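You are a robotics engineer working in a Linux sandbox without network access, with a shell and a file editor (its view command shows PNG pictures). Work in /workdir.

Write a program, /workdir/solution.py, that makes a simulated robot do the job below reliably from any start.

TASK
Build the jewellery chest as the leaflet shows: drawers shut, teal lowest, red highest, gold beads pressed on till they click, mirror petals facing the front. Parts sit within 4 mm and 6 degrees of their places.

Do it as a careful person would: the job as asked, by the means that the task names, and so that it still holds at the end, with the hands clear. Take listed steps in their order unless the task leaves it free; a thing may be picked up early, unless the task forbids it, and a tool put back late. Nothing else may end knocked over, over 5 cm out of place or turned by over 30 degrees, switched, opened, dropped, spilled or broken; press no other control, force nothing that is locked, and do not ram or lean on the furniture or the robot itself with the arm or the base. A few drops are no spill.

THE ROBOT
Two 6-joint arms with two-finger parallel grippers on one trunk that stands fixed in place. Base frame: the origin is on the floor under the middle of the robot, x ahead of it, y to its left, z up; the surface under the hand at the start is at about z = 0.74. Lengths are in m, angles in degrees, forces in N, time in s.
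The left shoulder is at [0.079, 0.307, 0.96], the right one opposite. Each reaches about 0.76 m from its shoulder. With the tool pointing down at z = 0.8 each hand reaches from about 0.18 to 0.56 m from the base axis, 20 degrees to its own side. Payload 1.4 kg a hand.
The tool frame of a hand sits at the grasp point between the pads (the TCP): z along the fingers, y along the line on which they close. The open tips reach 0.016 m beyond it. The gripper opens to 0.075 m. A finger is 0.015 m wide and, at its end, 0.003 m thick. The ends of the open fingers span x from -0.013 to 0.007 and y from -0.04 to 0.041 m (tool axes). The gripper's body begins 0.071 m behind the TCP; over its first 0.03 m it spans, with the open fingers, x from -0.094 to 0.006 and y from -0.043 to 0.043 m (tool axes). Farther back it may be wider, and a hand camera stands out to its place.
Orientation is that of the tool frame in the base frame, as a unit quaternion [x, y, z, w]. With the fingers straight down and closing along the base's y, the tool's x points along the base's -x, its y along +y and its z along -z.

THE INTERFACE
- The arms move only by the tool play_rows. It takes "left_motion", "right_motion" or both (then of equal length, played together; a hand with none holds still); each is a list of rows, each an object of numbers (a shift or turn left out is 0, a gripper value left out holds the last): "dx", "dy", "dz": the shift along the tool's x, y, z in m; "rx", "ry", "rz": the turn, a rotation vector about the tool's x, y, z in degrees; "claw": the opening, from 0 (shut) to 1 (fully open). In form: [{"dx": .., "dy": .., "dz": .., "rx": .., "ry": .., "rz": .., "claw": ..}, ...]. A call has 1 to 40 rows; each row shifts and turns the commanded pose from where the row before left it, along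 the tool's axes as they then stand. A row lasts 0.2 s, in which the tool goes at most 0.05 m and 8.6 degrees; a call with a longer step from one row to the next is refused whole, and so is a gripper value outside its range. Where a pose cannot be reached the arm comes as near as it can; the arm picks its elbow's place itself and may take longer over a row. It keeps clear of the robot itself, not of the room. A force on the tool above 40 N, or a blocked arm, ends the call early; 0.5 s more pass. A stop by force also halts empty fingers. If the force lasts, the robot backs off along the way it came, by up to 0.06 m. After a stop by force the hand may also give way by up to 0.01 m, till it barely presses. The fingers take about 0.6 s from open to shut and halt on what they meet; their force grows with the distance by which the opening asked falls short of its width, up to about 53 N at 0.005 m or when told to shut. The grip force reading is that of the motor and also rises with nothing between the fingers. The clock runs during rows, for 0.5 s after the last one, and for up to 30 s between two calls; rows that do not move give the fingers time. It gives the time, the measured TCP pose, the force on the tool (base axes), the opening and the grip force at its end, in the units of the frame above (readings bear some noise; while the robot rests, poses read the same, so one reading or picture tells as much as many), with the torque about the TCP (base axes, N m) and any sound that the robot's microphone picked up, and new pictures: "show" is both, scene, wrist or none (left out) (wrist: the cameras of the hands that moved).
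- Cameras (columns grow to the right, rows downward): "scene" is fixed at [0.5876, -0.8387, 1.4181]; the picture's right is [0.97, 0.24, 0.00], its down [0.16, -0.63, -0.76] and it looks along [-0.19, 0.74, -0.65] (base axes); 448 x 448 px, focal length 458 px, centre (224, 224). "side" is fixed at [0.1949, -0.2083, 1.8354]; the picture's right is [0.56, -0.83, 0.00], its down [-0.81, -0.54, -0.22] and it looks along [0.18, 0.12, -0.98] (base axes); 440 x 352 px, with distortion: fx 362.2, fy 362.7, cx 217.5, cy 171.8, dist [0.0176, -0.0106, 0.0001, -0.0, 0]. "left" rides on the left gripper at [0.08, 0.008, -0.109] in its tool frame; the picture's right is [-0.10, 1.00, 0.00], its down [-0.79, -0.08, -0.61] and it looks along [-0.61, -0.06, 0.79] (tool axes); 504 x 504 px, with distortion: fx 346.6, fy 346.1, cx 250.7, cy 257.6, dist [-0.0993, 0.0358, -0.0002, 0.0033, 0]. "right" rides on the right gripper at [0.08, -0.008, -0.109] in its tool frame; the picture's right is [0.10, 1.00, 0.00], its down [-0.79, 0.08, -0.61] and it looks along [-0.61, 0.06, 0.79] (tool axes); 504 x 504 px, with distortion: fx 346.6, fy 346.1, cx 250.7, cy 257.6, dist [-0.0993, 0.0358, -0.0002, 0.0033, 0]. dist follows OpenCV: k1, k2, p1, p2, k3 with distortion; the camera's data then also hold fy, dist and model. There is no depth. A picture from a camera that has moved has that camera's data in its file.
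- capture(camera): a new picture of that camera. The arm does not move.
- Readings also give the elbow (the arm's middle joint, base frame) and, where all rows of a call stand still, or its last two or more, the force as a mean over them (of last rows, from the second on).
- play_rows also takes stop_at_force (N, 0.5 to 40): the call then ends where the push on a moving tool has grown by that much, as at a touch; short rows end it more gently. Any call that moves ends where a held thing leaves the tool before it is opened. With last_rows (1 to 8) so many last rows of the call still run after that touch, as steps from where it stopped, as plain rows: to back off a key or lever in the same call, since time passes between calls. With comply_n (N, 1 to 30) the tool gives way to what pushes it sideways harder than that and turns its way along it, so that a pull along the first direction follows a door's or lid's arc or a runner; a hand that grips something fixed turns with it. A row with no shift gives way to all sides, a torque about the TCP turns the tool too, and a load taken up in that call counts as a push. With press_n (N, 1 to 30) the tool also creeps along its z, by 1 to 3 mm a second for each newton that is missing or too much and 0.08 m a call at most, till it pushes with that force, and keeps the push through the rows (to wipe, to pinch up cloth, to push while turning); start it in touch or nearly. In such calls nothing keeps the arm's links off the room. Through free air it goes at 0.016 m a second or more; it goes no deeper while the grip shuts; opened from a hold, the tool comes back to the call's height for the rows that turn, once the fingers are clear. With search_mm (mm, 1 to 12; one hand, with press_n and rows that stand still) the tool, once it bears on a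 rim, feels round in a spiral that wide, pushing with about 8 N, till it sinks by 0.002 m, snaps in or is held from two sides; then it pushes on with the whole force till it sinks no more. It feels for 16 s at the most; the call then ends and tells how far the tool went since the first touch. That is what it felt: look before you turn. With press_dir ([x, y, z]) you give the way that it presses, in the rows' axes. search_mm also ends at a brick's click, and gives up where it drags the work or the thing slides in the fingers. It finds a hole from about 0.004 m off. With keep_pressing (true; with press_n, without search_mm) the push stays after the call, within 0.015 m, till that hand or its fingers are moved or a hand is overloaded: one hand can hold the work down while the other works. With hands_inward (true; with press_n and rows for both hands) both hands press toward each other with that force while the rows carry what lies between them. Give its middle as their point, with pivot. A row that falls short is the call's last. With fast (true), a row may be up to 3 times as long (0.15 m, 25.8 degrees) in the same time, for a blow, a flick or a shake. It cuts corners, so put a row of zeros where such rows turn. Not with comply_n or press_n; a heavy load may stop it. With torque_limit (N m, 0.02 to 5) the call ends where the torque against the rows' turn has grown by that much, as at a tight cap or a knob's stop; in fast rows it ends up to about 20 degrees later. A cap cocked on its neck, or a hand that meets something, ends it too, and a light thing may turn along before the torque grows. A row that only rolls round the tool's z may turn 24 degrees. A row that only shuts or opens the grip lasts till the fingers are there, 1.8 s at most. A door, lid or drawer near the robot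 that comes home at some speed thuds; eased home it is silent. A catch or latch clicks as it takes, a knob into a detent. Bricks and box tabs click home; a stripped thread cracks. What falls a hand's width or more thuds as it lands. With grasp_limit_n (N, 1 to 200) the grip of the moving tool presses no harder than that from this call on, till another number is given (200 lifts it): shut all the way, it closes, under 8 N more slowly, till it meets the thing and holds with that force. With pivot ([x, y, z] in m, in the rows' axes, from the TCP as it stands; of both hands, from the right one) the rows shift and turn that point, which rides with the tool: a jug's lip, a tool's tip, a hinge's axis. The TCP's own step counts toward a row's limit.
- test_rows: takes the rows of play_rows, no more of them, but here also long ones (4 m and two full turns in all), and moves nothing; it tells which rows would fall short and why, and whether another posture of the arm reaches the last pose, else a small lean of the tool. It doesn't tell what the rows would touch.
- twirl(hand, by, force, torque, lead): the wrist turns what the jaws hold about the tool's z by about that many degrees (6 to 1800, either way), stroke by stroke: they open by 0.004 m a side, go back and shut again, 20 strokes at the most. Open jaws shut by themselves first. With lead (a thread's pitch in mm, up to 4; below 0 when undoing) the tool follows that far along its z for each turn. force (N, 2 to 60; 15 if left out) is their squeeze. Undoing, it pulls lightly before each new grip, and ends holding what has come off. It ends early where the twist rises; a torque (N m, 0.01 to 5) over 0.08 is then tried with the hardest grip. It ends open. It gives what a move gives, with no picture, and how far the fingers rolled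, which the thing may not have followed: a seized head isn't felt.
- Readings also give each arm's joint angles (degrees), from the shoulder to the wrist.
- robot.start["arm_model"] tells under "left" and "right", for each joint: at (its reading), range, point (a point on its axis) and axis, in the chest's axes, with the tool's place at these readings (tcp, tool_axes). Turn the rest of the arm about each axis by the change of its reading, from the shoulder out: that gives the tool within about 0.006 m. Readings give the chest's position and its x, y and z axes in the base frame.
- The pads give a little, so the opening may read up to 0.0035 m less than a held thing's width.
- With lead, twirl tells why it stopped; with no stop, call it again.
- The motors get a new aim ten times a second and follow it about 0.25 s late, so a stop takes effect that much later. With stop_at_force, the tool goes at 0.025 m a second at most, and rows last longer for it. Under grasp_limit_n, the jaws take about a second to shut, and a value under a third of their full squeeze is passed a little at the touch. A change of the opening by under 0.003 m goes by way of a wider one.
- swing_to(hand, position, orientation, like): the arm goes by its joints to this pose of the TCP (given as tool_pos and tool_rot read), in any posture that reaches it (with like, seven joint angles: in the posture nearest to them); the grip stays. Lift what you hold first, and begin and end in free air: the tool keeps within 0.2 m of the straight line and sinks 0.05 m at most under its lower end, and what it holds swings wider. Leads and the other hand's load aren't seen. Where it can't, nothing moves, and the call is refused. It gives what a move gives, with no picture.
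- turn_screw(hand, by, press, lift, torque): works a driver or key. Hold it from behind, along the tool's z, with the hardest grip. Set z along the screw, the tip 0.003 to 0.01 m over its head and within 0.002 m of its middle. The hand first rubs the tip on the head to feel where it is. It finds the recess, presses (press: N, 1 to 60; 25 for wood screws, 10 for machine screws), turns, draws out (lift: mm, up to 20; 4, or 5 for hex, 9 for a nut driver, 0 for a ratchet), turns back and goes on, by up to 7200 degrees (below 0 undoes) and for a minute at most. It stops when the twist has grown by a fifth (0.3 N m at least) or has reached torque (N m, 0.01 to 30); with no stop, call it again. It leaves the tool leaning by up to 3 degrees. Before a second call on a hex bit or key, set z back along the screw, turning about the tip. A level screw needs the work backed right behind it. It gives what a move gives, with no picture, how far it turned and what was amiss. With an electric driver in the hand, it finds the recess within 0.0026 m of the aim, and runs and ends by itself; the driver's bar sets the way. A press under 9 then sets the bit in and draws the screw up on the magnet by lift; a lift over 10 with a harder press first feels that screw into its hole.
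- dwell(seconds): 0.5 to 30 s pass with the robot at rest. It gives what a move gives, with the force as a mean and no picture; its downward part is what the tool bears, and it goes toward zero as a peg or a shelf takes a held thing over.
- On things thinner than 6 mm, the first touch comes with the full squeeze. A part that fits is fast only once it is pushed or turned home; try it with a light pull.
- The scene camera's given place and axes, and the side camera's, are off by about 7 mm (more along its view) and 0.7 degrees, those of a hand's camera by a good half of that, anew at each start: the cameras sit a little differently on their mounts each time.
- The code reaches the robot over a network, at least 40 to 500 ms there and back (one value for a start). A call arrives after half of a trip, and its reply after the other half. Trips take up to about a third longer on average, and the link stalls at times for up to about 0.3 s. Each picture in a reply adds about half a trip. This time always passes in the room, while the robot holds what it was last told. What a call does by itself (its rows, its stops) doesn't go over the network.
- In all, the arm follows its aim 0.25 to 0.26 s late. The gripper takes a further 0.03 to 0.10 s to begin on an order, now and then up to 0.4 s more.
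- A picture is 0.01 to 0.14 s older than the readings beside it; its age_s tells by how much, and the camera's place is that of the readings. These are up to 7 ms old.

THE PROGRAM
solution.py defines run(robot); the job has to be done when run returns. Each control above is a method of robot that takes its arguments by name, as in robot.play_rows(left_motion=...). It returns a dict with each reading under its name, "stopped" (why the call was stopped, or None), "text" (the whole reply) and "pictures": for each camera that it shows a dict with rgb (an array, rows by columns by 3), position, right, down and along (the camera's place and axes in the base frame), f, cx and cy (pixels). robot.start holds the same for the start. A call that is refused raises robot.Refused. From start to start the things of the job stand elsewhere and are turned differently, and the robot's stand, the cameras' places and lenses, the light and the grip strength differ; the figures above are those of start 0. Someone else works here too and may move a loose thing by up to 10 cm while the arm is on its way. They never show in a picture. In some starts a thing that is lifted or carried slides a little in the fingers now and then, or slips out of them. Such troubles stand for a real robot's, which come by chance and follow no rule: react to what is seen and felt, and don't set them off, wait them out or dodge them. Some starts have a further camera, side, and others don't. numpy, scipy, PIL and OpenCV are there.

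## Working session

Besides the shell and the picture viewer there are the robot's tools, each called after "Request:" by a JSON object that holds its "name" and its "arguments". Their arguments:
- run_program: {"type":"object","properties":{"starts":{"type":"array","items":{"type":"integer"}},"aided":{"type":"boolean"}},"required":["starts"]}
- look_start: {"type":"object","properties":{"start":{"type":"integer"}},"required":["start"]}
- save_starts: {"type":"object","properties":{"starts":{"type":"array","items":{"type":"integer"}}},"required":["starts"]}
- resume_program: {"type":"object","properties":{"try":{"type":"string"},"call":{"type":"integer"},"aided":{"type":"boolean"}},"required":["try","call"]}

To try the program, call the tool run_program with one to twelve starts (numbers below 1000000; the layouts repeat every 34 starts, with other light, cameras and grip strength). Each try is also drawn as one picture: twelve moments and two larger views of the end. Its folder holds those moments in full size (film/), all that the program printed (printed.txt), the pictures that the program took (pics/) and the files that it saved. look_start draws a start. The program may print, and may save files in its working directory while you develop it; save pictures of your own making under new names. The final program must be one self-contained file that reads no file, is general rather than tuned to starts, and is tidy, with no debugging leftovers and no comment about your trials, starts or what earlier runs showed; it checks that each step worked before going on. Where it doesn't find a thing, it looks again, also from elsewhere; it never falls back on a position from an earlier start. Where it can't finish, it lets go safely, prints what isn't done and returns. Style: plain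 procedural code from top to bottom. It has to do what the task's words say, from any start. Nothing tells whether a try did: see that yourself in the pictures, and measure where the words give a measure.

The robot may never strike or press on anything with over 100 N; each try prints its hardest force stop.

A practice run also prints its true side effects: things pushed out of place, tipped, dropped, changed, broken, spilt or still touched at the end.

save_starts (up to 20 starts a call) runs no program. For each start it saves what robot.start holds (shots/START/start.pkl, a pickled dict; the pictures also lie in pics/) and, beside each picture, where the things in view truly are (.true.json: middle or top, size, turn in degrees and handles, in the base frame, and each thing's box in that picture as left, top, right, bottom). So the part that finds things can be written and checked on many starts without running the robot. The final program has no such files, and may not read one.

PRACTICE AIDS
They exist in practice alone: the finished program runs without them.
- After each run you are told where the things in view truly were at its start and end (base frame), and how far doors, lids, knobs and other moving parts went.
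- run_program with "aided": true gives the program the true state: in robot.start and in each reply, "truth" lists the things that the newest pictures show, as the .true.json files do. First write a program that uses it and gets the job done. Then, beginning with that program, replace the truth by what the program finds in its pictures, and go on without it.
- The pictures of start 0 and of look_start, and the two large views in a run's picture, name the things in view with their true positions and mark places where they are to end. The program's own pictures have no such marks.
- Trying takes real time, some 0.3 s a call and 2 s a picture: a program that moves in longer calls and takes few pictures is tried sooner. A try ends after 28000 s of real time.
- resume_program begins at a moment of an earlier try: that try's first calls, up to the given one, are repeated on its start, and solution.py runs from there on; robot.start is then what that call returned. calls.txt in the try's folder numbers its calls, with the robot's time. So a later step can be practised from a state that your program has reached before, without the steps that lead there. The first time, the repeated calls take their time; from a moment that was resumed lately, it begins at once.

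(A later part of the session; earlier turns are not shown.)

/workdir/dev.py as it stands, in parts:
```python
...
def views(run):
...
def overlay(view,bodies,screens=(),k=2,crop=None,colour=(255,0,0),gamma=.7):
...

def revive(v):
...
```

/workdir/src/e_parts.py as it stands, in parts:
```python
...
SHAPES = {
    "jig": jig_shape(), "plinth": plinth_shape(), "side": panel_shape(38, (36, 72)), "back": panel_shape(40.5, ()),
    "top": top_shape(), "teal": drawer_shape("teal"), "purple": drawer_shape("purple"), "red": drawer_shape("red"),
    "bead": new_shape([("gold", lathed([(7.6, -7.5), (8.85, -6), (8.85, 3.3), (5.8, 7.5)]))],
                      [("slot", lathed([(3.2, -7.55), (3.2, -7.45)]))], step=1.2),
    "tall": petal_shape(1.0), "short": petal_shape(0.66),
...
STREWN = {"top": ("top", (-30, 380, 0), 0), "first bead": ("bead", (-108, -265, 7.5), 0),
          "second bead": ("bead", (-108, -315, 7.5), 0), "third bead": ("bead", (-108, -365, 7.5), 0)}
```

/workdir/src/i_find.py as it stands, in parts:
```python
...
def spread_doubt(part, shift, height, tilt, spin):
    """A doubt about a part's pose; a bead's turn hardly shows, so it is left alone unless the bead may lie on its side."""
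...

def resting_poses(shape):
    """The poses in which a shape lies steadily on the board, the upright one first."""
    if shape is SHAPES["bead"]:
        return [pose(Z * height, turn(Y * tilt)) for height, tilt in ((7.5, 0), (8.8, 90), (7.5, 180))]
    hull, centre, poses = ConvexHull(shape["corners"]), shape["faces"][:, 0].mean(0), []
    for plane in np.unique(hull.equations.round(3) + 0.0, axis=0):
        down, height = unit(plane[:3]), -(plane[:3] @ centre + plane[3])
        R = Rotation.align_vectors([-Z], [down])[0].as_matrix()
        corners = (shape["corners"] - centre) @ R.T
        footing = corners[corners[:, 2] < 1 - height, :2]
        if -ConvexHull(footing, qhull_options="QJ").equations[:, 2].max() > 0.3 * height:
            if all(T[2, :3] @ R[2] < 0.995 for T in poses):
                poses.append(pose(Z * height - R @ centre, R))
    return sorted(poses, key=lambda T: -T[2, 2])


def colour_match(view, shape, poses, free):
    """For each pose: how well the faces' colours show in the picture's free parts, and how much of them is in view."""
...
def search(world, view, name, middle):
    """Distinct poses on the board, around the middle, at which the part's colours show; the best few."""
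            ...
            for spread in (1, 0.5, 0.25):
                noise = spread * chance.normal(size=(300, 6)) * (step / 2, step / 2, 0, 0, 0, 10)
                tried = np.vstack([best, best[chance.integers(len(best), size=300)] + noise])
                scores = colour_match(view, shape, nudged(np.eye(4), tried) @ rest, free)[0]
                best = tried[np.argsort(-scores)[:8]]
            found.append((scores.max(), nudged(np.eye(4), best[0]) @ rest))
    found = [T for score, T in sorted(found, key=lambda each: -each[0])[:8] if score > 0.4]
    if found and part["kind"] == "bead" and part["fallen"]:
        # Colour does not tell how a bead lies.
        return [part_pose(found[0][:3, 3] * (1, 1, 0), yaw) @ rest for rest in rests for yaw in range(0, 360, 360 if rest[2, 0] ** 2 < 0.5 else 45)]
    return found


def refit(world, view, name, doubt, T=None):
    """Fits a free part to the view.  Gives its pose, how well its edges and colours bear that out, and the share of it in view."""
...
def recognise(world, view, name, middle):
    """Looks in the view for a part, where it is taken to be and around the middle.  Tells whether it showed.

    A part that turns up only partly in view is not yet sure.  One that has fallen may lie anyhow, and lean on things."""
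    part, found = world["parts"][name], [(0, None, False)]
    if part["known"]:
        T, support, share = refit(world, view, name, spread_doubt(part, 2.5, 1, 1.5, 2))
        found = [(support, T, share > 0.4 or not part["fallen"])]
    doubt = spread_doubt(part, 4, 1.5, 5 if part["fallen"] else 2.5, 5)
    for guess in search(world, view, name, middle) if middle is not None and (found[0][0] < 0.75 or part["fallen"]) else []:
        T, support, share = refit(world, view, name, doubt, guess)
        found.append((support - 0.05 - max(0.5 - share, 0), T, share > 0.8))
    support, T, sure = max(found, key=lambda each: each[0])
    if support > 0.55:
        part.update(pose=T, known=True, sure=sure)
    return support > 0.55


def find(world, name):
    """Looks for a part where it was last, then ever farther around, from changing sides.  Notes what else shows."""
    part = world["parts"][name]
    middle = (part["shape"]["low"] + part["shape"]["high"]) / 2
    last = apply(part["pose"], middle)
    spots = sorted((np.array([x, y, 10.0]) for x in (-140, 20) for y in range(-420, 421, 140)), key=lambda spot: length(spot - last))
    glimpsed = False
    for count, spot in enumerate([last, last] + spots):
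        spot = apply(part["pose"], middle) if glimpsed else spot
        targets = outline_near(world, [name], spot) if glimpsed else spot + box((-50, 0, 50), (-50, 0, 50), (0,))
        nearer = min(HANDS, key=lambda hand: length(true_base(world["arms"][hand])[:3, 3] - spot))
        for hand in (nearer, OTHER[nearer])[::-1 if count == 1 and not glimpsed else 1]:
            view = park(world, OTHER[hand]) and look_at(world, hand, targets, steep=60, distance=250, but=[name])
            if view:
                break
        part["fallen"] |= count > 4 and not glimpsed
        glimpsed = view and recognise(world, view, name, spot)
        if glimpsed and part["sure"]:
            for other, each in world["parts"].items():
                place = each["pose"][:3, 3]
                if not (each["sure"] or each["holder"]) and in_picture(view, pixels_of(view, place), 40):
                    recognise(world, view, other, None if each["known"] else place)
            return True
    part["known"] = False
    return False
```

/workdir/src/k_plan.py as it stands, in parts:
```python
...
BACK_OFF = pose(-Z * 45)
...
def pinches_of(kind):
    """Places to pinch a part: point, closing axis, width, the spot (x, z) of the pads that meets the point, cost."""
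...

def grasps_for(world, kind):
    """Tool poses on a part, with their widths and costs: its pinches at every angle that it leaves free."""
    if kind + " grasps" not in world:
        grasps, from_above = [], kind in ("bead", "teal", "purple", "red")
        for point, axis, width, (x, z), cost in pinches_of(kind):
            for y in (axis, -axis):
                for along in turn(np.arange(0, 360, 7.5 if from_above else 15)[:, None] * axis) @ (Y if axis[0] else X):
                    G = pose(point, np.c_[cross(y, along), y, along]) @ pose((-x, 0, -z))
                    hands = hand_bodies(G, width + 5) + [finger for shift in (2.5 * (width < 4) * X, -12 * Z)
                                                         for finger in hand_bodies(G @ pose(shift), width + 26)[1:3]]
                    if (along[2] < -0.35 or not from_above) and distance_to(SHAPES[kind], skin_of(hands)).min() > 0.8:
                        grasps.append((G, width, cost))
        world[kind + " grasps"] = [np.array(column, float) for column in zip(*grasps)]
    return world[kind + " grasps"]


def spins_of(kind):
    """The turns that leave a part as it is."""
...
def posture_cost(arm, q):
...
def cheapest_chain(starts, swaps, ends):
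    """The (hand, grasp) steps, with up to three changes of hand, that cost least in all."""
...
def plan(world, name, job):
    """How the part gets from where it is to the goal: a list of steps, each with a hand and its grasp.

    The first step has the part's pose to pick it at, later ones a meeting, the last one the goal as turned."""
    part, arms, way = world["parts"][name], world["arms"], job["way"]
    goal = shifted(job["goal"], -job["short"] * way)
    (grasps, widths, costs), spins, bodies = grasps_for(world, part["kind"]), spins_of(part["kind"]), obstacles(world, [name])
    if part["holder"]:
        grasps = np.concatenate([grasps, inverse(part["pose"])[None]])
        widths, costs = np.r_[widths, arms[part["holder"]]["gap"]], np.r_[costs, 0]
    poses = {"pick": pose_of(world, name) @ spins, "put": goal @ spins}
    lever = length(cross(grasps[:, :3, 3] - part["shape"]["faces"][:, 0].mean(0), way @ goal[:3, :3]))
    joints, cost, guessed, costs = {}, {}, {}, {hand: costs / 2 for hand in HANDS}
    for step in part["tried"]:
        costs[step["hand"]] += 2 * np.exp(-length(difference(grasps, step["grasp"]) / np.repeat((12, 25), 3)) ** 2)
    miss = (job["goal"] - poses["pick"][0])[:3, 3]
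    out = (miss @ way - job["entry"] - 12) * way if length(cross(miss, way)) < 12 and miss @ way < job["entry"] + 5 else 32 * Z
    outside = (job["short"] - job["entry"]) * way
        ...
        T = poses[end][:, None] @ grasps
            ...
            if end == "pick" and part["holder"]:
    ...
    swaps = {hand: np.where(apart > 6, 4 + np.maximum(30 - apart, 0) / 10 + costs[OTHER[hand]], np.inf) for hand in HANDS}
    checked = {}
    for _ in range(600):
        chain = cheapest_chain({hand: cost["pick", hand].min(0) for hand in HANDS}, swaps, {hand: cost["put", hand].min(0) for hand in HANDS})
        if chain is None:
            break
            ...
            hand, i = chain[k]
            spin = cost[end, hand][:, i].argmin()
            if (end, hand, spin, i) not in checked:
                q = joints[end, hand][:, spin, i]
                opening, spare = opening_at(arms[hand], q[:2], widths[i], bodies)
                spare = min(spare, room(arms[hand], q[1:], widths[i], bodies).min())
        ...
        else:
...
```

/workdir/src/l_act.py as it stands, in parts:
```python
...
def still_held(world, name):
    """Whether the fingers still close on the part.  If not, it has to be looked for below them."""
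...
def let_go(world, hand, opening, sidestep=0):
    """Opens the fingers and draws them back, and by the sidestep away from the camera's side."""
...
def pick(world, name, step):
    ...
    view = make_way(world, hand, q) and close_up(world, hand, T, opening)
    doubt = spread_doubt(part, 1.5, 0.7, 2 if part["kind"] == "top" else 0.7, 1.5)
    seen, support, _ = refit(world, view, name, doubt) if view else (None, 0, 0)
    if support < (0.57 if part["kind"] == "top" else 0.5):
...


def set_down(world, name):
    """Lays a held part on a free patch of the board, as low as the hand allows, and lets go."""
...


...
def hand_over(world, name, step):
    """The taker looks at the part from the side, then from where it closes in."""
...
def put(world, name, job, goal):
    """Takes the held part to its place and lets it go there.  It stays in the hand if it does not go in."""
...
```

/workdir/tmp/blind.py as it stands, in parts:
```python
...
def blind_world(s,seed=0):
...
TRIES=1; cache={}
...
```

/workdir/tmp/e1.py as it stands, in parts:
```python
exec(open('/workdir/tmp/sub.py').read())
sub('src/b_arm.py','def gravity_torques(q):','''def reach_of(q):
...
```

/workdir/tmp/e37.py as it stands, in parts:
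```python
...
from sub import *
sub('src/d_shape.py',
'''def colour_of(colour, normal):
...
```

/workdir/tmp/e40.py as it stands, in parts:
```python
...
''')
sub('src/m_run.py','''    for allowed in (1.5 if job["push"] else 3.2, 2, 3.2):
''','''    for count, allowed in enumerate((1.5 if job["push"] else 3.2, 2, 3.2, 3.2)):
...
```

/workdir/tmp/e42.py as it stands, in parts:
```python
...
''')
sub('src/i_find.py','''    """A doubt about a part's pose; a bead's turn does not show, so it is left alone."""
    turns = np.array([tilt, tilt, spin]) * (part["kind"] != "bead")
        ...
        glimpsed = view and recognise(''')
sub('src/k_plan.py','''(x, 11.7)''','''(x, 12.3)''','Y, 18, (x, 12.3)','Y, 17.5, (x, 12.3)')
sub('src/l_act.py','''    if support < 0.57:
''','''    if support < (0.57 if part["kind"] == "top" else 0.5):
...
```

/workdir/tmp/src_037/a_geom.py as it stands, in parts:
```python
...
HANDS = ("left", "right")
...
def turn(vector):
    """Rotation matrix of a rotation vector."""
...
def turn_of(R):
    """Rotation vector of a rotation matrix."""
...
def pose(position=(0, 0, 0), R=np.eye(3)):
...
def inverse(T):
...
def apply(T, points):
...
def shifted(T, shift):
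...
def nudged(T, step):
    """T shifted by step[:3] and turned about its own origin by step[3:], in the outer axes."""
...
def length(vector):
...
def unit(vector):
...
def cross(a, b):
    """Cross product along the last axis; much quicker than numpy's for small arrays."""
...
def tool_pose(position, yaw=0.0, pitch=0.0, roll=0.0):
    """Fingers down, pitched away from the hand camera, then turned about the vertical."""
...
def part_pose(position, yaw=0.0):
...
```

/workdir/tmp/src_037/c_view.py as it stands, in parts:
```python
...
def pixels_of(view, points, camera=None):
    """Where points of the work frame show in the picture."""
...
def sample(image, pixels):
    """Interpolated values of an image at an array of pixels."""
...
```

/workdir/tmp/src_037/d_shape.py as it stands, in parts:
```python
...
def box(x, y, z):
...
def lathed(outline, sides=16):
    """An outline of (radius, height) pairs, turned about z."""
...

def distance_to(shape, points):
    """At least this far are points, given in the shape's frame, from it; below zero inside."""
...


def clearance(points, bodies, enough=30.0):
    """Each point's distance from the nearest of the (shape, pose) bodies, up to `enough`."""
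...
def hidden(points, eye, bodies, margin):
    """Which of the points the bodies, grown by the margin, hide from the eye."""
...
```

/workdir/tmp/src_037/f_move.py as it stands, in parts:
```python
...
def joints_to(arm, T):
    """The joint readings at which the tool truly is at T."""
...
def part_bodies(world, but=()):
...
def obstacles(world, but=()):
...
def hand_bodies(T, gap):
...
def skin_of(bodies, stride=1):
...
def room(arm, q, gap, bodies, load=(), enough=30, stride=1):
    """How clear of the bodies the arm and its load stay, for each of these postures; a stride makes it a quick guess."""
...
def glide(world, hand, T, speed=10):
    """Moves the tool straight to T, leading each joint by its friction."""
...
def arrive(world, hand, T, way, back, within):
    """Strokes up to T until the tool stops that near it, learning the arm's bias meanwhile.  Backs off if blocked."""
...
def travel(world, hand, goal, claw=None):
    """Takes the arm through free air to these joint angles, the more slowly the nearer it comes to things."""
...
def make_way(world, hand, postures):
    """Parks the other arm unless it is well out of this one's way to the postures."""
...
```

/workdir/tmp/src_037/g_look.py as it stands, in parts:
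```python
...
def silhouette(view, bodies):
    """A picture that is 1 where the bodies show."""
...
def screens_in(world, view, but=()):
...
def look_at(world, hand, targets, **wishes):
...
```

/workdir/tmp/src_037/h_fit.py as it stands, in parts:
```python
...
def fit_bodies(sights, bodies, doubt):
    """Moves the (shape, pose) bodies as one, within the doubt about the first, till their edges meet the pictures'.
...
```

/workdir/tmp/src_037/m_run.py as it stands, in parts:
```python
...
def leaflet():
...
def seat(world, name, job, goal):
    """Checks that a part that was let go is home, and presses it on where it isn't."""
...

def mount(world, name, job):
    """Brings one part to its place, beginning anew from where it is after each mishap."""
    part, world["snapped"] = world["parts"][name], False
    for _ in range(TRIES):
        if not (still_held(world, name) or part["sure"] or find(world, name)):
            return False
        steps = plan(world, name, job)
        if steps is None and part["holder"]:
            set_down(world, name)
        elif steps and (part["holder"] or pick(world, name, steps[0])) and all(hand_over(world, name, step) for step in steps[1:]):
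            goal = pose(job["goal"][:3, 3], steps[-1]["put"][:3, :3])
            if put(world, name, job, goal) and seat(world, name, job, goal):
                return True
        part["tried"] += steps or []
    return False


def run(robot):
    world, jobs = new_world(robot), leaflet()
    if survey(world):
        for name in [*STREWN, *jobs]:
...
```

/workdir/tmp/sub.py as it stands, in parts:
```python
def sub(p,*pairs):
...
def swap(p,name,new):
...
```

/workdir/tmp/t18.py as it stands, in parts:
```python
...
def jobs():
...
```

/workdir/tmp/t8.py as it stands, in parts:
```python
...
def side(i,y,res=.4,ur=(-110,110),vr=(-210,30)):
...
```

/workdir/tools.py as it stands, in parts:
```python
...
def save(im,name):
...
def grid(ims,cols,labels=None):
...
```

View /workdir/tmp/b1.png

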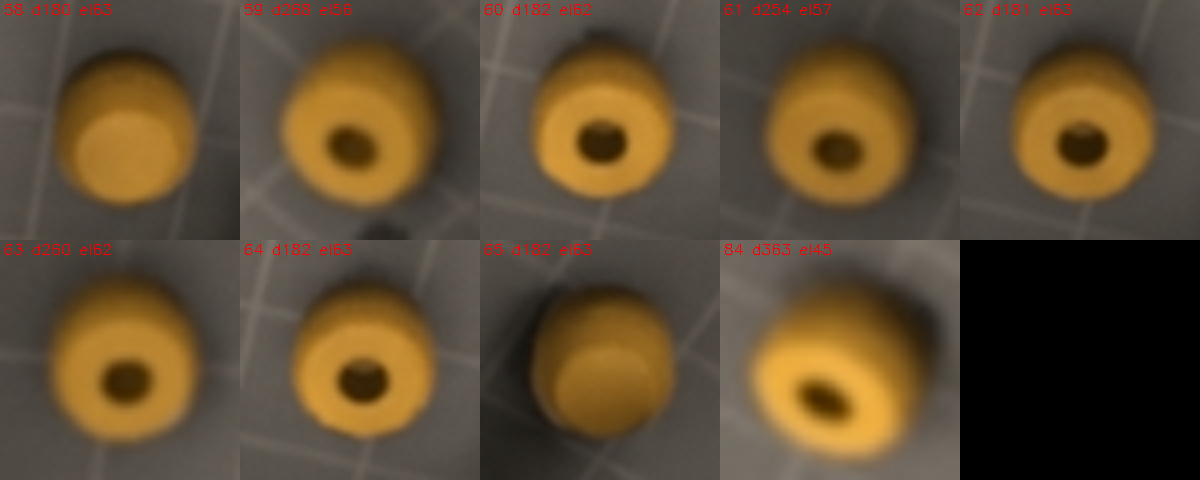

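```bash
cd /workdir && cat > tmp/fall.py <<'E'
"blind statistics over fallen poses: python tmp/fall.py kinds n seed [-v]"
import sys; A=sys.argv[1:]; sys.argv=sys.argv[:1]; __name__='x'
exec(open('/workdir/tmp/blind.py').read())
def fallen_world(s,name,rng):
    w,org=blind_world(s); w.update(cache); jobs=leaflet()
    for n in jobs:
        if n==name: break
        w['parts'][n]['pose']=jobs[n]['goal']
    for h in HANDS: a=w['arms'][h]; a['q']=a['aim']=np.array([20 if h=='left' else -20,-15,0,75,0,0.])
    p=w['parts'][name]; rests=resting_poses(p['shape']); area=[]
    for T in rests:
        c=apply(T,p['shape']['faces'][:,0].mean(0)); area.append(1/c[2]**2)
    area=np.array([1,1.5,1]) if p['kind']=='bead' else np.array(area)
    k=rng.choice(len(rests),p=area/area.sum()); home=p['pose'][:3,3]
    for _ in range(500):
        f=rng.uniform(0,.8); c=home*(1-f)+f*np.array([-130,0,0])+rng.normal(size=3)*35
        T=part_pose((c[0],c[1],0),rng.uniform(0,360))@rests[k]; m=apply(T,p['shape']['faces'][:,0].mean(0)); T=shifted(T,(c-m)*(1,1,0))
        sk=apply(T,p['shape']['skin'])
        if clearance(sk,part_bodies(w,[name])).min()>1 and sk[:,0].min()>-203 and sk[:,0].max()<107: break
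    p.update(pose=T,fallen=True)
    return w,jobs[name],k,c
if 'fall.py' in sys.argv[0]:
  rng=np.random.default_rng(int(A[2])); names=[n for n in leaflet() if any(k in n for k in A[0].split(','))]; good=0
  for i in range(int(A[1])):
    s=int(rng.integers(34)); name=names[i%len(names)]; w,JOB,k,c=fallen_world(s,name,rng); NOTES.clear(); t=time.time()
    if '-m' in A: TRIES=6; ok=mount(w,name,JOB)
    else: ok=plan(w,name,JOB) is not None
    good+=ok; T=w['parts'][name]['pose']
    print(i,s,name,'rest',k,c[:2].round(),'ok' if ok else 'NO','%.0fs'%(time.time()-t),' | '.join(NOTES)[:200],flush=True); cache={k:v for k,v in w.items() if 'grasps' in k}
  print(good,'of',A[1])
E
(OMP_NUM_THREADS=1 python tmp/fall.py petal 15 1 > tmp/f1.txt; OMP_NUM_THREADS=1 python tmp/fall.py bead 12 1 >> tmp/f1.txt ) & (OMP_NUM_THREADS=1 python tmp/fall.py panel 12 1 > tmp/f2.txt;  OMP_NUM_THREADS=1 python tmp/fall.py top,drawer 16 1 >> tmp/f2.txt); wait; cat tmp/f1.txt tmp/f2.txt; python - <<'E'
exec(open('/workdir/dev.py').read())
for k in ('side','back','top','teal','tall'): print(k,[T[2,:3].round(2).tolist() for T in resting_poses(SHAPES[k])])
E
```

```text
0 16 first short petal rest 1 [-161.  202.] ok 2s l[0 15 13] r[5 0 42] 2s
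1 17 second short petal rest 0 [-108.  293.] NO 1s plan FAILED
2 12 tall petal rest 1 [-132.   73.] NO 2s plan FAILED
3 20 first short petal rest 1 [-124.   68.] ok 2s l[0 15 13] r[5 0 42] 2s
4 33 second short petal rest 0 [-93.  98.] NO 2s plan FAILED
5 25 tall petal rest 0 [-95.  70.] ok 2s l[0 -15 20] r[7 0 57] 2s
6 10 first short petal rest 1 [-120.   45.] ok 2s l[0 15 13] r[7 0 40] 2s
7 2 second short petal rest 1 [-94.  99.] ok 2s l[0 15 13] r[6 0 41] 2s
8 16 tall petal rest 1 [-153.   52.] ok 1s l[0 15 20] r[6 0 52] 1s
9 22 first short petal rest 0 [-102.   90.] NO 1s plan FAILED
10 24 second short petal rest 1 [-122.   73.] NO 1s plan FAILED
11 20 tall petal rest 0 [-102.   66.] ok 2s r[0 -15 20] l[-7 0 57] 2s
12 30 first short petal rest 1 [-139.   94.] ok 1s l[0 15 13] r[4 0 43] 1s
13 5 second short petal rest 0 [-119.    7.] NO 1s plan FAILED
14 20 tall petal rest 0 [-73. 104.] ok 4s l[0 -15 20] r[7 0 57] l[-7 0 1] r[6 0 52] 4s
9 of 15
0 16 first bead rest 2 [-146. -197.] NO 1s plan FAILED
1 17 second bead rest 1 [-107. -176.] ok 1s r[10 0 8] 1s
2 15 third bead rest 1 [-115. -243.] NO 2s plan FAILED
3 26 first bead rest 2 [ -58. -166.] NO 2s plan FAILED
4 9 second bead rest 0 [-103. -200.] ok 3s r[1 0 12] 3s
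5 18 third bead rest 1 [-101. -115.] NO 1s plan FAILED
6 15 first bead rest 2 [-121. -172.] NO 1s plan FAILED
7 21 second bead rest 2 [ -90. -247.] NO 1s plan FAILED
8 18 third bead rest 0 [-147. -309.] ok 2s r[-1 0 12] 2s
9 27 first bead rest 0 [ -99. -298.] ok 1s r[4 0 12] 1s
10 15 second bead rest 1 [-174.  -98.] NO 1s plan FAILED
11 7 third bead rest 1 [-110. -162.] ok 1s r[-10 0 8] 1s
5 of 12
0 16 first side panel rest 1 [-127.   29.] ok 3s r[0 10 114] l[24 0 14] r[0 0 95] 3s
1 17 second side panel rest 0 [-116.   -3.] NO 0s plan FAILED
2 22 back panel rest 0 [-120.   42.] NO 2s plan FAILED
3 27 first side panel rest 0 [-119.   -9.] NO 0s plan FAILED
4 23 second side panel rest 0 [-121.   47.] NO 1s plan FAILED
5 4 back panel rest 0 [-122.   26.] NO 1s plan FAILED
6 24 first side panel rest 0 [-136.  -55.] NO 0s plan FAILED
7 24 second side panel rest 1 [-44. 154.] ok 1s l[0 10 111] r[-24 0 14] l[0 0 95] 1s
8 28 back panel rest 1 [-125.   44.] NO 1s plan FAILED
9 17 first side panel rest 0 [-133.   23.] NO 0s plan FAILED
10 33 second side panel rest 0 [-119.  -33.] NO 0s plan FAILED
11 26 back panel rest 1 [-141.   31.] NO 1s plan FAILED
2 of 12
0 16 top rest 1 [-102.  402.] NO 1s plan FAILED
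1 17 teal drawer rest 0 [-119.  -91.] ok 1s r[-21 0 23] 1s
2 15 purple drawer rest 0 [ -44. -115.] ok 1s r[-21 0 23] 1s
3 26 red drawer rest 2 [  18. -194.] NO 1s plan FAILED
4 9 top rest 0 [-16. 447.] ok 0s l[18 -3 30] r[-19 44 6] l[-37 0 6] 0s
5 18 teal drawer rest 0 [-125.  -97.] ok 0s l[-21 0 23] 0s
6 2 purple drawer rest 2 [   7. -157.] NO 0s plan FAILED
7 23 red drawer rest 2 [-134.  -99.] NO 0s plan FAILED
8 8 top rest 1 [-56. 329.] NO 0s plan FAILED
9 24 teal drawer rest 0 [-139. -130.] ok 1s l[18 38 34] r[-22 -2 19] 1s
10 16 purple drawer rest 2 [  -8. -127.] NO 0s plan FAILED
11 22 red drawer rest 0 [ -63. -147.] ok 0s r[27 -38 37] l[-22 1 18] 0s
12 2 top rest 0 [ -4. 352.] ok 1s l[18 3 30] r[-19 45 6] l[-37 0 6] 1s
13 27 teal drawer rest 0 [-112. -146.] ok 1s r[13 38 35] 1s
14 23 purple drawer rest 0 [  44. -141.] ok 1s r[17 38 34] l[-22 -2 19] 0s
15 24 red drawer rest 0 [ -43. -203.] ok 0s l[-21 0 23] 0s
10 of 16
side [[-0.0, -1.0, 0.01], [0.0, 1.0, 0.0]]
back [[0.0, 1.0, 0.01], [-0.0, -1.0, 0.01]]
top [[0.0, 0.0, 1.0], [0.19, 0.0, -0.98]]
teal [[0.0, 0.0, 1.0], [-1.0, 0.0, 0.0], [-0.04, 0.0, -1.0]]
tall [[0.01, -1.0, 0.02], [0.0, 1.0, 0.0]]
```

```bash
cd /workdir && cp -r src tmp/src_037b && cat tmp/sub.py && sed -n 24,36p src/g_look.py && cat > tmp/t61.py <<'E'
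"bead lie by outline and bore"
exec(open('/workdir/dev.py').read())
import time
def bead_misfit(view, T, free):
    eye = view["pose"][:3, 3]; ray = unit(T[:3, 3] - eye)
    across = unit(cross(ray, view["pose"][:3, 1]))
    u, v = (each.reshape(-1, 1) for each in np.meshgrid(*[np.arange(-12.5, 12.6, 0.5)] * 2))
    spots = T[:3, 3] + u * across + v * cross(ray, across)
    inside = hidden(spots + 0.2 * (spots - eye), eye, [(SHAPES["bead"], T)], 0)
    pixels = pixels_of(view, spots)
    gold = sample(cv2.morphologyEx(view["like"]["gold"], cv2.MORPH_CLOSE, np.ones((15, 15))), pixels)
    wrong = (np.abs(gold - inside) * sample(free, pixels)).sum() / inside.sum()
    rim = lathed([(0.5, -7.5), (5.4, -7.5)])
    middle, ring = np.median(sample(view["log"], pixels_of(view, apply(T, rim)))[:, 0].reshape(2, -1), 1)
    return wrong, (T[:3, 2] @ ray > 0.3) * (ring - middle), T[:3,2]@ray
def test(w,v,name,c):
    p=w['parts'][name]; p['fallen']=True; out=[]; free=1-silhouette(v,screens_in(w,v,[name]))
    for rest in resting_poses(p['shape']):
        for yaw in range(0,360,360 if rest[2,0]**2<.5 else 30):
            T=part_pose(c*(1,1,0),yaw)@rest
            T,s,_=refit(w,v,name,spread_doubt(p,3,0,0,4),T)
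            out.append((s,*bead_misfit(v,T,free)))
    out=np.array(out); side=out[1:-1]
    return 'd%.0f el%.0f'%(length(c-v['pose'][:3,3]),np.degrees(np.arcsin(unit(v['pose'][:3,3]-c)[2])))+' up %s boreup %s side best wrong %s'%(out[0,:3],out[-1,:3],side[side[:,1].argmin()])+' maxbore %.2f'%side[:,2].max()
V=views('037_start148')
for k,name in ((58,'second bead'),(59,'second bead'),(60,'second bead'),(63,'second bead'),(65,'third bead'),(84,'second bead')):
    w,v=revive(V[k]); p=w['parts'][name]; p['fallen']=True
    G=search(w,v,name,p['pose'][:3,3]); print(k,test(w,v,name,G[0][:3,3]))
for run in ('037_start153','037_start140','037_start163'):
  for k,v in enumerate(views(run)):
    for T,B in v.get('fits',[])[:3]:
      if B[0][0]=='bead' and B[0][1][2,3]<12:
        w,u=revive(v); name=min([n for n in STREWN if 'bead' in n],key=lambda n:length(w['parts'][n]['pose'][:3,3]-B[0][1][:3,3]))
        print(k,test(w,u,name,B[0][1][:3,3])); break
E
OMP_NUM_THREADS=1 python tmp/t61.py
```

```text
def sub(p,*pairs):
    p='/workdir/'+p; s=open(p).read()
    for a,b in zip(pairs[::2],pairs[1::2]):
        assert a in s,(p,a); s=s.replace(a,b)
    open(p,'w').write(s)
def swap(p,name,new):
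    "replaces a top-level function"
    import re
    p='/workdir/'+p; s=open(p).read(); i=s.index('def '+name+'('); m=re.search(r'\n\n\n(?=\S)',s[i:]); j=i+m.start()+1 if m else len(s)
    open(p,'w').write(s[:i]+new.strip('\n')+'\n'+s[j:])


def ramp(values, low, high):
    return np.clip((values - low) / (high - low), 0, 1)


def silhouette(view, bodies):
    """A picture that is 1 where the bodies show."""
    image = np.zeros(view["rgb"].shape[:2], np.float32)
    for shape, T in bodies:
        for piece in shape["pieces"]:
            corners = apply(T, piece)
            if ((corners - view["pose"][:3, 3]) @ view["pose"][:3, 2]).min() > 5:
58 d180 el63 up [ 0.77  0.14 -0.  ] boreup [ 0.66  0.17 -0.03] side best wrong [ 0.6   0.12 -0.    0.06] maxbore -0.00
59 d268 el56 up [ 0.79  0.12 -0.  ] boreup [0.78 0.13 0.8 ] side best wrong [ 0.69  0.13 -0.   -0.13] maxbore -0.00
60 d182 el62 up [ 0.73  0.1  -0.  ] boreup [0.8  0.12 1.15] side best wrong [ 0.48  0.11 -0.    0.2 ] maxbore -0.00
63 d260 el62 up [ 0.74  0.12 -0.  ] boreup [0.79 0.14 0.93] side best wrong [ 0.54  0.14 -0.    0.28] maxbore -0.00
65 d182 el63 up [ 0.8   0.16 -0.  ] boreup [ 0.58  0.18 -0.12] side best wrong [ 0.77  0.14 -0.   -0.1 ] maxbore -0.00
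84 d363 el45 up [ 0.9   0.19 -0.  ] boreup [0.82 0.19 0.73] side best wrong [ 0.9   0.16 -0.   -0.11] maxbore 0.00
8 d264 el58 up [ 0.79  0.17 -0.  ] boreup [ 0.71  0.19 -0.03] side best wrong [ 0.72  0.13 -0.   -0.01] maxbore -0.00
55 d177 el81 up [ 0.98  0.16 -0.  ] boreup [ 0.51  0.18 -0.09] side best wrong [ 0.56  0.21 -0.    0.08] maxbore -0.00
59 d176 el76 up [ 0.86  0.14 -0.  ] boreup [ 0.59  0.16 -0.07] side best wrong [ 0.69  0.17 -0.   -0.03] maxbore -0.00
63 d174 el62 up [ 0.58  0.13 -0.  ] boreup [ 0.63  0.16 -0.08] side best wrong [ 0.66  0.13 -0.    0.04] maxbore -0.00
8 d258 el57 up [ 0.79  0.16 -0.  ] boreup [ 0.69  0.17 -0.01] side best wrong [ 0.67  0.13 -0.    0.02] maxbore -0.00
94 d181 el79 up [ 1.    0.11 -0.  ] boreup [ 0.52  0.13 -0.03] side best wrong [ 0.66  0.15 -0.   -0.07] maxbore -0.00
98 d180 el77 up [ 0.84  0.13 -0.  ] boreup [ 0.61  0.15 -0.07] side best wrong [ 0.68  0.14 -0.   -0.05] maxbore -0.00
102 d182 el77 up [ 1.    0.11 -0.  ] boreup [ 0.55  0.14 -0.03] side best wrong [ 0.63  0.14 -0.   -0.02] maxbore -0.00
7 d248 el62 up [ 0.81  0.14 -0.  ] boreup [ 0.71  0.17 -0.03] side best wrong [ 0.68  0.14 -0.   -0.03] maxbore -0.00
90 d173 el78 up [ 1.    0.21 -0.  ] boreup [ 0.55  0.23 -0.06] side best wrong [ 0.51  0.24 -0.   -0.15] maxbore -0.00
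94 d172 el86 up [ 1.    0.31 -0.  ] boreup [ 0.52  0.33 -0.03] side best wrong [ 0.58  0.39 -0.   -0.03] maxbore -0.00
98 d173 el72 up [ 0.82  0.12 -0.  ] boreup [ 0.62  0.15 -0.02] side best wrong [ 0.6   0.14 -0.   -0.02] maxbore -0.00
```

```bash
cd /workdir && cat > tmp/t62.py <<'E'
exec(open('/workdir/dev.py').read())
ims=[]
for run,ks in (('037_start153',(63,59,55)),('037_start148',(58,65,60)),('037_start163',(98,)),('037_start140',(98,))):
  V=views(run)
  for k in ks:
    v=V[k]; B=[B for T,B in v['fits'] if B[0][0]=='bead'][0]
    w,u=revive(v); name=min([n for n in STREWN if 'bead' in n],key=lambda n:length(w['parts'][n]['pose'][:3,3]-B[0][1][:3,3])); p=w['parts'][name]; p['fallen']=False
    T0=part_pose(B[0][1][:3,3]*(1,1,0))@resting_poses(p['shape'])[2 if k==60 else 0]
    T,s,_=refit(w,u,name,spread_doubt(p,1.5,.7,.7,1.5),T0)
    c=pixels_of(u,T[:3,3]).astype(int); im=overlay(u,[(p['shape'],T)],k=6,crop=(c[0]-25,c[1]-25,c[0]+25,c[1]+25),gamma=1)
    im=np.ascontiguousarray(im); cv2.putText(im,'%d %.2f z%.1f'%(k,s,T[2,3]),(3,14),0,.5,(255,0,0)); ims.append(im)
save(grid(ims,4),'b1.png')
E
OMP_NUM_THREADS=1 python tmp/t62.py
```

```text
(no output)
```

View /workdir/tmp/b1.png

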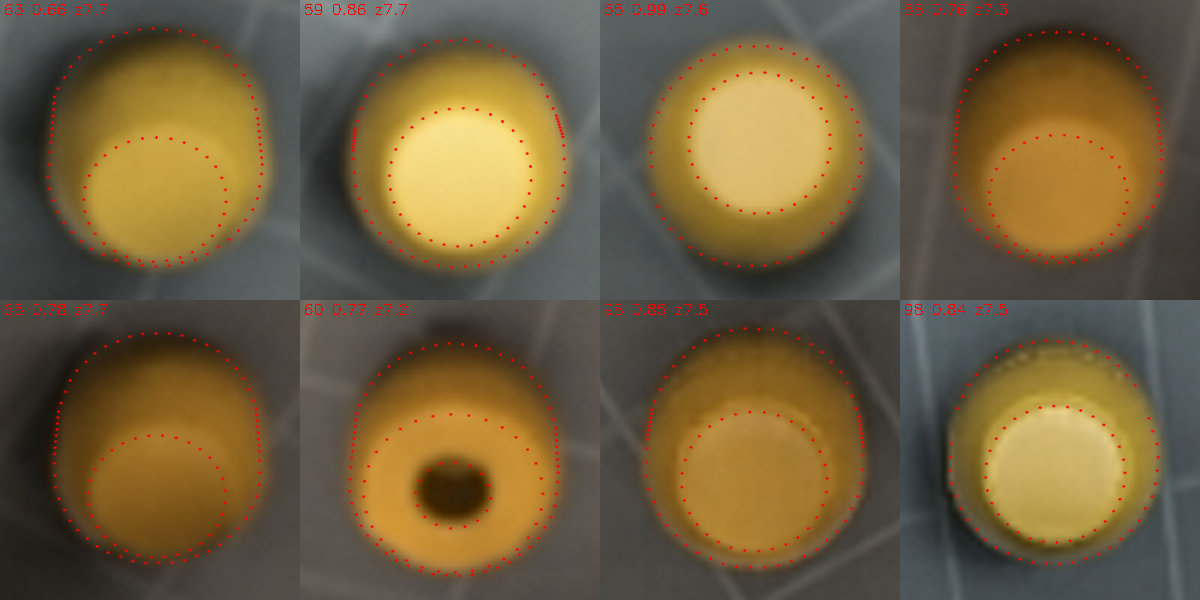

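```bash
cd /workdir && cat > tmp/e43.py <<'E'
exec(open('/workdir/tmp/sub.py').read())
swap('src/i_find.py','resting_poses','''
def resting_poses(shape):
    """The poses in which a shape lies steadily on the board, the upright one first."""
    if shape is SHAPES["bead"]:
        on_side = [pose(Z * 8.85, turn(Z * yaw) @ turn(Y * 90)) for yaw in range(0, 360, 30)]
        return [pose(Z * 7.5), pose(Z * 7.5, turn(Y * 180))] + on_side
    hull, centre, poses = ConvexHull(shape["corners"]), centre_of(shape), []
    a, b, c = shape["corners"][hull.simplices.T]
    for plane in hull.equations[np.argsort(-length(cross(b - a, c - a)))]:
        height, R = -(plane[:3] @ centre + plane[3]), Rotation.align_vectors([-Z], [plane[:3]])[0].as_matrix()
        corners = (shape["corners"] - centre) @ R.T
        footing = corners[corners[:, 2] < 1 - height, :2]
        if -ConvexHull(footing, qhull_options="QJ").equations[:, 2].max() > 0.3 * height:
            if all(T[2, :3] @ R[2] < 0.995 for T in poses):
                poses.append(pose(Z * height - R @ centre, R))
    return sorted(poses, key=lambda T: -T[2, 2])
''')
sub('src/d_shape.py','def distance_to(shape, points):','''def centre_of(shape):
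    return shape["faces"][:, 0].mean(0)


def distance_to(shape, points):''')
sub('src/i_find.py','''        # Colour does not tell how a bead lies.
        return [part_pose(found[0][:3, 3] * (1, 1, 0), yaw) @ rest for rest in rests for yaw in range(0, 360, 360 if rest[2, 0] ** 2 < 0.5 else 45)]
''','''        # Colour does not tell how a bead lies.
        return [shifted(rest, found[0][:3, 3] * (1, 1, 0)) for rest in rests]
''','''    doubt = spread_doubt(part, 4, 1.5, 5 if part["fallen"] else 2.5, 5)
    for guess in search(world, view, name, middle) if middle is not None and (found[0][0] < 0.75 or part["fallen"]) else []:
        T, support, share = refit(world, view, name, doubt, guess)
        found.append((support - 0.05 - max(0.5 - share, 0), T, share > 0.8))
''','''    for guess in search(world, view, name, middle) if middle is not None and (found[0][0] < 0.75 or part["fallen"]) else []:
        for height, tilt, odds in ((0, 0, 0.05), (3, 7, 0.15)) if part["fallen"] else ((1.5, 2.5, 0.05),):
            T, support, share = refit(world, view, name, spread_doubt(part, 4, height, tilt, 5), guess)
            found.append((support - odds - max(0.5 - share, 0), T, share > 0.8))
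''','''        T, support, share = refit(world, view, name, spread_doubt(part, 2.5, 1, 1.5, 2))
        found = [(support, T, share > 0.4 or not part["fallen"])]
''','''        T, support, share = refit(world, view, name, spread_doubt(part, 2.5, 1, 1.5, 2))
        found = [(support - 0.1 * part["fallen"], T, share > 0.4 or not part["fallen"])]
''','''def find(world, name):''','''def bore_shows(view, T):
    """Above zero if a bead's bore faces the camera and shows as a dark spot, below zero if it should but does not."""
    rings = apply(T, lathed([(0.5, -7.5), (5.4, -7.5)]))
    middle, rim = np.median(sample(view["log"], pixels_of(view, rings))[:, 0].reshape(2, -1), 1)
    return (T[:3, 2] @ unit(T[:3, 3] - view["pose"][:3, 3]) > 0.3) * (min(rim - middle, 0.6) - 0.25)


def study_bead(world, hand, name):
    """Finds out how a fallen bead lies: from above by its outline, then from one end by its bore."""
    part, sights, wishes = world["parts"][name], [], {"steep": 85}
    for _ in range(2):
        view = look_at(world, hand, part["pose"][:3, 3] + box((-10, 10), (-10, 10), (0,)), distance=160, but=[name], **wishes)
        if view:
            sights.append((view, screens_in(world, view, [name])))
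            fits = [fit_bodies(sights, [(part["shape"], shifted(rest, part["pose"][:3, 3] * (1, 1, 0)))], spread_doubt(part, 2, 0, 0, 4))
                    for rest in resting_poses(part["shape"])]
            part["pose"] = max(fits, key=lambda fit: fit[1] + sum(bore_shows(each, fit[0]) for each, _ in sights))[0]
        wishes = {"steep": 35, "along": part["pose"][:3, 2]} if abs(part["pose"][2, 2]) < 0.5 else {"steep": 45}


def find(world, name):''','''                    recognise(world, view, other, None if each["known"] else place)
''','''                    recognise(world, view, other, None if each["known"] else place)
            if part["kind"] == "bead" and part["fallen"]:
                study_bead(world, hand, name)
''')
swap('src/k_plan.py','grasps_for','''
def grasps_for(world, part):
    """Tool poses on a part, with their widths and costs: its pinches at every angle that it leaves free.

    Beads and drawers are taken from above, unless they have fallen."""
    kind = part["kind"]
    small = kind in ("bead", "teal", "purple", "red")
    key = "grasps", kind, small and not part["fallen"]
    if key not in world:
        grasps = []
        for point, axis, width, (x, z), cost in pinches_of(kind):
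            for y in (axis, -axis):
                for along in turn(np.arange(0, 360, 7.5 if small else 15)[:, None] * axis) @ (Y if abs(axis[0]) else X):
                    G = pose(point, np.c_[cross(y, along), y, along]) @ pose((-x, 0, -z))
                    hands = hand_bodies(G, width + 5) + [finger for shift in (2.5 * (width < 4) * X, -12 * Z)
                                                         for finger in hand_bodies(G @ pose(shift), width + 26)[1:3]]
                    if (along[2] < -0.35 or not key[2]) and distance_to(SHAPES[kind], skin_of(hands)).min() > 0.8:
                        grasps.append((G, width, cost))
        world[key] = [np.array(column, float) for column in zip(*grasps)]
    return world[key]
''')
sub('src/k_plan.py','(Y if abs(axis[0]) else X)','(Y if axis[0] else X)','grasps_for(world, part["kind"])','grasps_for(world, part)',
 'part["shape"]["faces"][:, 0].mean(0)','centre_of(part["shape"])',
'''    The first step has the part's pose to pick it at, later ones a meeting, the last one the goal as turned."""''',
'''    The first step has the part's pose to pick it at, later ones a meeting, the last one the goal as turned.
    Where there is no way to the goal, the last step lacks it, and the part is only to be laid down better."""''',
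'''    checked = {}
    for _ in range(600):
        chain = cheapest_chain({hand: cost["pick", hand].min(0) for hand in HANDS}, swaps, {hand: cost["put", hand].min(0) for hand in HANDS})
''','''    checked, laying = {}, 200 + 8 * grasps[:, 2, 2]
    for count in range(750):
        ends = {hand: np.minimum(cost["put", hand].min(0) + np.where(count < 600, 0, np.inf), laying) for hand in HANDS}
        chain = cheapest_chain({hand: cost["pick", hand].min(0) for hand in HANDS}, swaps, ends)
''','''            spin = cost[end, hand][:, i].argmin()
''','''            spin = cost[end, hand][:, i].argmin()
            if end == "put" and ends[hand][i] == laying[i]:
                continue
''')
swap('src/l_act.py','set_down','''
def plannable(world, name, job, T):
    """Whether the part could be taken to its goal if it lay at T."""
    part = {**world["parts"][name], "pose": T, "holder": None, "fallen": True, "tried": []}
    steps = plan({**world, "parts": {**world["parts"], name: part}}, name, job)
    return steps is not None and "put" in steps[-1]


def set_down(world, name, job=None):
    """Lays a held part on a free patch of the board, as upright as the hand allows and so that the job can go on from there."""
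    part, chance, count = world["parts"][name], world["chance"], 40000
    hand, arm, shape = part["holder"], world["arms"][part["holder"]], part["shape"]
    yaw, pitch, roll = chance.uniform((-100, -40, -115), (100, 90, 115), (count, 3)).T[..., None]
    R = turn(yaw * Z) @ turn(pitch * -Y) @ tool_pose((0, 0, 0))[:3, :3] @ turn(roll * Z)
    laid = pose(chance.uniform((-160, -370, 0), (60, 370, 0), (count, 3)), R @ part["pose"][:3, :3])
    laid[:, 2, 3] = 1.5 - apply(laid, shape["corners"])[..., 2].min(1)
    ups = (np.array(resting_poses(shape))[:, None] @ spins_of(part["kind"]))[..., 2, :3].reshape(-1, 3)
    up, T = ups[(laid[:, 2, :3] @ ups.T).argmax(1)], laid @ inverse(part["pose"])
    tilt = turn_of(pose(R=turn(np.degrees(cross((laid[:, :3, :3] @ up[..., None])[..., 0], Z)))))
    q = joints_to(arm, np.stack([shifted(T, 35 * Z), T, T @ BACK_OFF]))
    cost = posture_cost(arm, q) + length(tilt) / 3 - 8 * up[:, 2] + np.abs(laid[:, 0, 3] + 80) / 100
    cost[skin_of(hand_bodies(T, arm["gap"] + 14), 12)[..., 2].min(1) < 1.5] = np.inf
    others, choices = part_bodies(world, [name]), []
    for i in [i for i in np.argsort(cost)[:600] if cost[i] < np.inf]:
        if (len(choices) < 12 and room(arm, q[:2, i], arm["gap"], others, [(shape, part["pose"])]).min() > 25
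                and room(arm, q[:, i], arm["gap"] + 14, obstacles(world, [name])).min() > 1.2):
            landed = nudged(laid[i], np.r_[0, 0, 0, tilt[i]])
            choices.append(i)
            if job is None or plannable(world, name, job, shifted(landed, -apply(landed, shape["corners"])[:, 2].min() * Z)):
                choices = [i] + choices
                break
    for i in choices[:3]:
        if make_way(world, hand, q[:, i]) and travel(world, hand, q[0, i]):
            arrive(world, hand, shifted(T[i], 8 * Z), -Z, 8, 2)
            glide(world, hand, T[i])
            break
    let_go(world, hand, arm["gap"] + 14)
    part.update(sure=False, fallen=True, tried=[])
''')
sub('src/l_act.py','''    tilt = turn_of(pose(R=turn(np.degrees(cross((laid[:, :3, :3] @ up[..., None])[..., 0], Z)))))
''','''    leaning = (laid[:, :3, :3] @ up[..., None])[..., 0]
    tilt = np.degrees(np.arccos(np.minimum(leaning[:, 2:], 1))) * unit(cross(leaning, Z) + 1e-9)
''','''    doubt = spread_doubt(part, 1.5, 0.7, 2 if part["kind"] == "top" else 0.7, 1.5)
''','''    doubt = spread_doubt(part, 1.5, 0.7, 2 if part["kind"] == "top" else 0.7, 1.5) * (1 + 2 * part["fallen"])
''')
swap('src/m_run.py','mount','''
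def mount(world, name, job):
    """Brings one part to its place, beginning anew from where it is after each mishap."""
    part, world["snapped"] = world["parts"][name], False
    for count in range(3 * TRIES):
        if (count >= TRIES and not part["fallen"]) or not (still_held(world, name) or part["sure"] or find(world, name)):
            return False
        steps = plan(world, name, job)
        if steps is None:
            return False
        part["tried"] += steps
        if (part["holder"] or pick(world, name, steps[0])) and all(hand_over(world, name, step) for step in steps[1:]):
            if "put" not in steps[-1]:
                set_down(world, name, job)
                continue
            goal = pose(job["goal"][:3, 3], steps[-1]["put"][:3, :3])
            if put(world, name, job, goal) and seat(world, name, job, goal):
                return True
    return False
''')
E
python tmp/e43.py && sed -i "s/if 'grasps' in k}/if 'grasps' in k}/" tmp/blind.py && cat >> tmp/blind_extra.py <<'E'
def find(world,name):
    "the part comes to rest"
    p=world['parts'][name]; T=p['pose']; sh=p['shape']
    ups=(np.array(resting_poses(sh))[:,None]@spins_of(p['kind']))[...,2,:3].reshape(-1,3); up=ups[(ups@T[2,:3]).argmax()]; l=T[:3,:3]@up
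    T=nudged(T,np.r_[0,0,0,np.degrees(np.arccos(min(l[2],1)))*unit(cross(l,Z)+1e-9)]); p['pose']=shifted(T,-apply(T,sh['corners'])[:,2].min()*Z); p['sure']=True
    NOTES.append('laid tilt %.0f upz %.1f'%(np.degrees(np.arccos(min(l[2],1))),up[2])); return True
E
sed -i "s#^exec(open('/workdir/tmp/blind.py').read())#exec(open('/workdir/tmp/blind.py').read()); exec(open('/workdir/tmp/blind_extra.py').read())#" tmp/fall.py
sed -i "s/np.array(\[1,1.5,1\]) if/np.array([1,1]+[.125]*12) if/; s/else: ok=plan(w,name,JOB) is not None/else: st=plan(w,name,JOB); ok=bool(st) and 'put' in st[-1]; NOTES.append('LAY' if st and not ok else '')/" tmp/fall.py
(OMP_NUM_THREADS=1 python tmp/fall.py petal 15 1 > tmp/f1.txt; OMP_NUM_THREADS=1 python tmp/fall.py bead 12 1 >> tmp/f1.txt ) & (OMP_NUM_THREADS=1 python tmp/fall.py panel 12 1 > tmp/f2.txt;  OMP_NUM_THREADS=1 python tmp/fall.py top,drawer 16 1 >> tmp/f2.txt); wait; cut -c1-130 tmp/f1.txt tmp/f2.txt
```

```text
0 16 first short petal rest 1 [-161.  202.] ok 2s l[0 -15 14] 2s | 
1 17 second short petal rest 0 [-108.  293.] ok 1s l[0 15 13] r[6 0 41] 1s | 
2 12 tall petal rest 1 [-132.   73.] NO 2s plan FAILED | 
3 20 first short petal rest 1 [-124.   68.] ok 1s l[0 -15 14] 1s | 
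4 33 second short petal rest 0 [-93.  98.] NO 1s plan FAILED | 
5 25 tall petal rest 0 [-95.  70.] ok 2s l[0 -15 20] r[7 0 57] 2s | 
6 10 first short petal rest 1 [-120.   45.] ok 1s l[0 -15 14] 1s | 
7 2 second short petal rest 1 [-94.  99.] ok 1s l[0 -15 14] 1s | 
8 16 tall petal rest 0 [-153.   52.] ok 2s l[0 -15 21] r[6 0 61] 2s | 
9 22 first short petal rest 0 [-102.   90.] NO 2s plan FAILED | 
10 24 second short petal rest 1 [-122.   73.] NO 2s plan FAILED | 
11 20 tall petal rest 0 [-102.   66.] ok 2s r[0 -15 20] l[-7 0 57] 2s | 
12 30 first short petal rest 1 [-139.   94.] ok 2s l[0 -15 14] 2s | 
13 5 second short petal rest 0 [-119.    7.] NO 2s plan FAILED | 
14 20 tall petal rest 0 [-73. 104.] NO 2s plan FAILED | 
9 of 15
0 16 first bead rest 12 [-146. -197.] NO 5s r[11 0 6] 5s | LAY
1 17 second bead rest 1 [-107. -176.] NO 5s l[9 0 -9] 5s | LAY
2 15 third bead rest 1 [-115. -243.] NO 6s r[0 0 -12] 6s | LAY
3 26 first bead rest 7 [ -58. -166.] NO 5s r[-12 0 0] 5s | LAY
4 9 second bead rest 0 [-103. -200.] ok 6s r[1 0 12] 6s | 
5 18 third bead rest 3 [-101. -115.] NO 5s r[-13 0 0] 5s | LAY
6 15 first bead rest 9 [-121. -172.] NO 4s r[-12 0 1] 4s | LAY
7 21 second bead rest 7 [ -90. -247.] NO 4s r[11 0 6] 4s | LAY
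8 18 third bead rest 0 [-147. -309.] ok 5s r[-1 0 12] 5s | 
9 27 first bead rest 0 [ -99. -298.] ok 4s r[4 0 12] 4s | 
10 15 second bead rest 3 [-174.  -98.] NO 5s r[-12 0 4] 5s | LAY
11 7 third bead rest 1 [-110. -162.] NO 6s l[9 0 -9] 6s | LAY
3 of 12
0 16 first side panel rest 1 [-127.   29.] ok 3s r[0 10 114] l[24 0 14] r[0 0 95] 3s | 
1 17 second side panel rest 0 [-116.   -3.] ok 1s l[0 -15 -8] r[0 0 95] 1s | 
2 22 back panel rest 0 [-120.   42.] NO 1s plan FAILED | 
3 27 first side panel rest 0 [-119.   -9.] NO 0s plan FAILED | 
4 23 second side panel rest 0 [-121.   47.] NO 0s plan FAILED | 
5 4 back panel rest 0 [-122.   26.] NO 1s plan FAILED | 
6 24 first side panel rest 0 [-136.  -55.] NO 0s plan FAILED | 
7 24 second side panel rest 1 [-44. 154.] ok 1s l[0 10 111] r[-24 0 14] l[0 0 95] 1s | 
8 28 back panel rest 1 [-125.   44.] ok 1s r[0 15 -9] l[-24 0 52] r[0 1 122] 1s | 
9 17 first side panel rest 0 [-133.   23.] NO 0s plan FAILED | 
10 33 second side panel rest 0 [-119.  -33.] NO 1s plan FAILED | 
11 26 back panel rest 1 [-141.   31.] ok 3s r[0 -15 -8] l[-24 0 52] r[0 1 122] 3s | 
5 of 12
0 16 top rest 1 [-102.  402.] NO 1s plan FAILED | 
1 17 teal drawer rest 0 [-119.  -91.] ok 4s r[-21 0 23] 4s | 
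2 15 purple drawer rest 0 [ -44. -115.] ok 4s r[-21 0 23] 4s | 
3 26 red drawer rest 2 [  18. -194.] ok 4s r[-15 0 5] l[27 -38 28] r[-22 0 18] 4s | 
4 9 top rest 0 [-16. 447.] ok 0s l[18 -3 30] r[-19 44 6] l[-37 0 6] 0s | 
5 18 teal drawer rest 0 [-125.  -97.] ok 0s l[-21 0 23] 0s | 
6 2 purple drawer rest 2 [   7. -157.] ok 1s r[-15 0 5] l[27 -38 28] r[-22 0 18] 1s | 
7 23 red drawer rest 2 [-134.  -99.] ok 1s r[-21 0 10] l[27 -38 28] r[-22 0 18] 1s | 
8 8 top rest 1 [-56. 329.] NO 0s plan FAILED | 
9 24 teal drawer rest 0 [-139. -130.] ok 1s l[18 38 34] r[-22 -2 19] 1s | 
10 16 purple drawer rest 2 [  -8. -127.] ok 1s r[-21 0 10] l[27 -38 28] r[-22 0 18] 1s | 
11 22 red drawer rest 0 [ -63. -147.] ok 1s r[27 -38 37] l[-22 1 18] 1s | 
12 2 top rest 0 [ -4. 352.] ok 1s l[18 3 30] r[-19 45 6] l[-37 0 6] 1s | 
13 27 teal drawer rest 0 [-112. -146.] ok 2s r[13 38 35] 2s | 
14 23 purple drawer rest 0 [  44. -141.] ok 1s r[17 38 34] l[-22 -2 19] 1s | 
15 24 red drawer rest 0 [ -43. -203.] ok 1s l[-21 0 23] 1s | 
14 of 16
```

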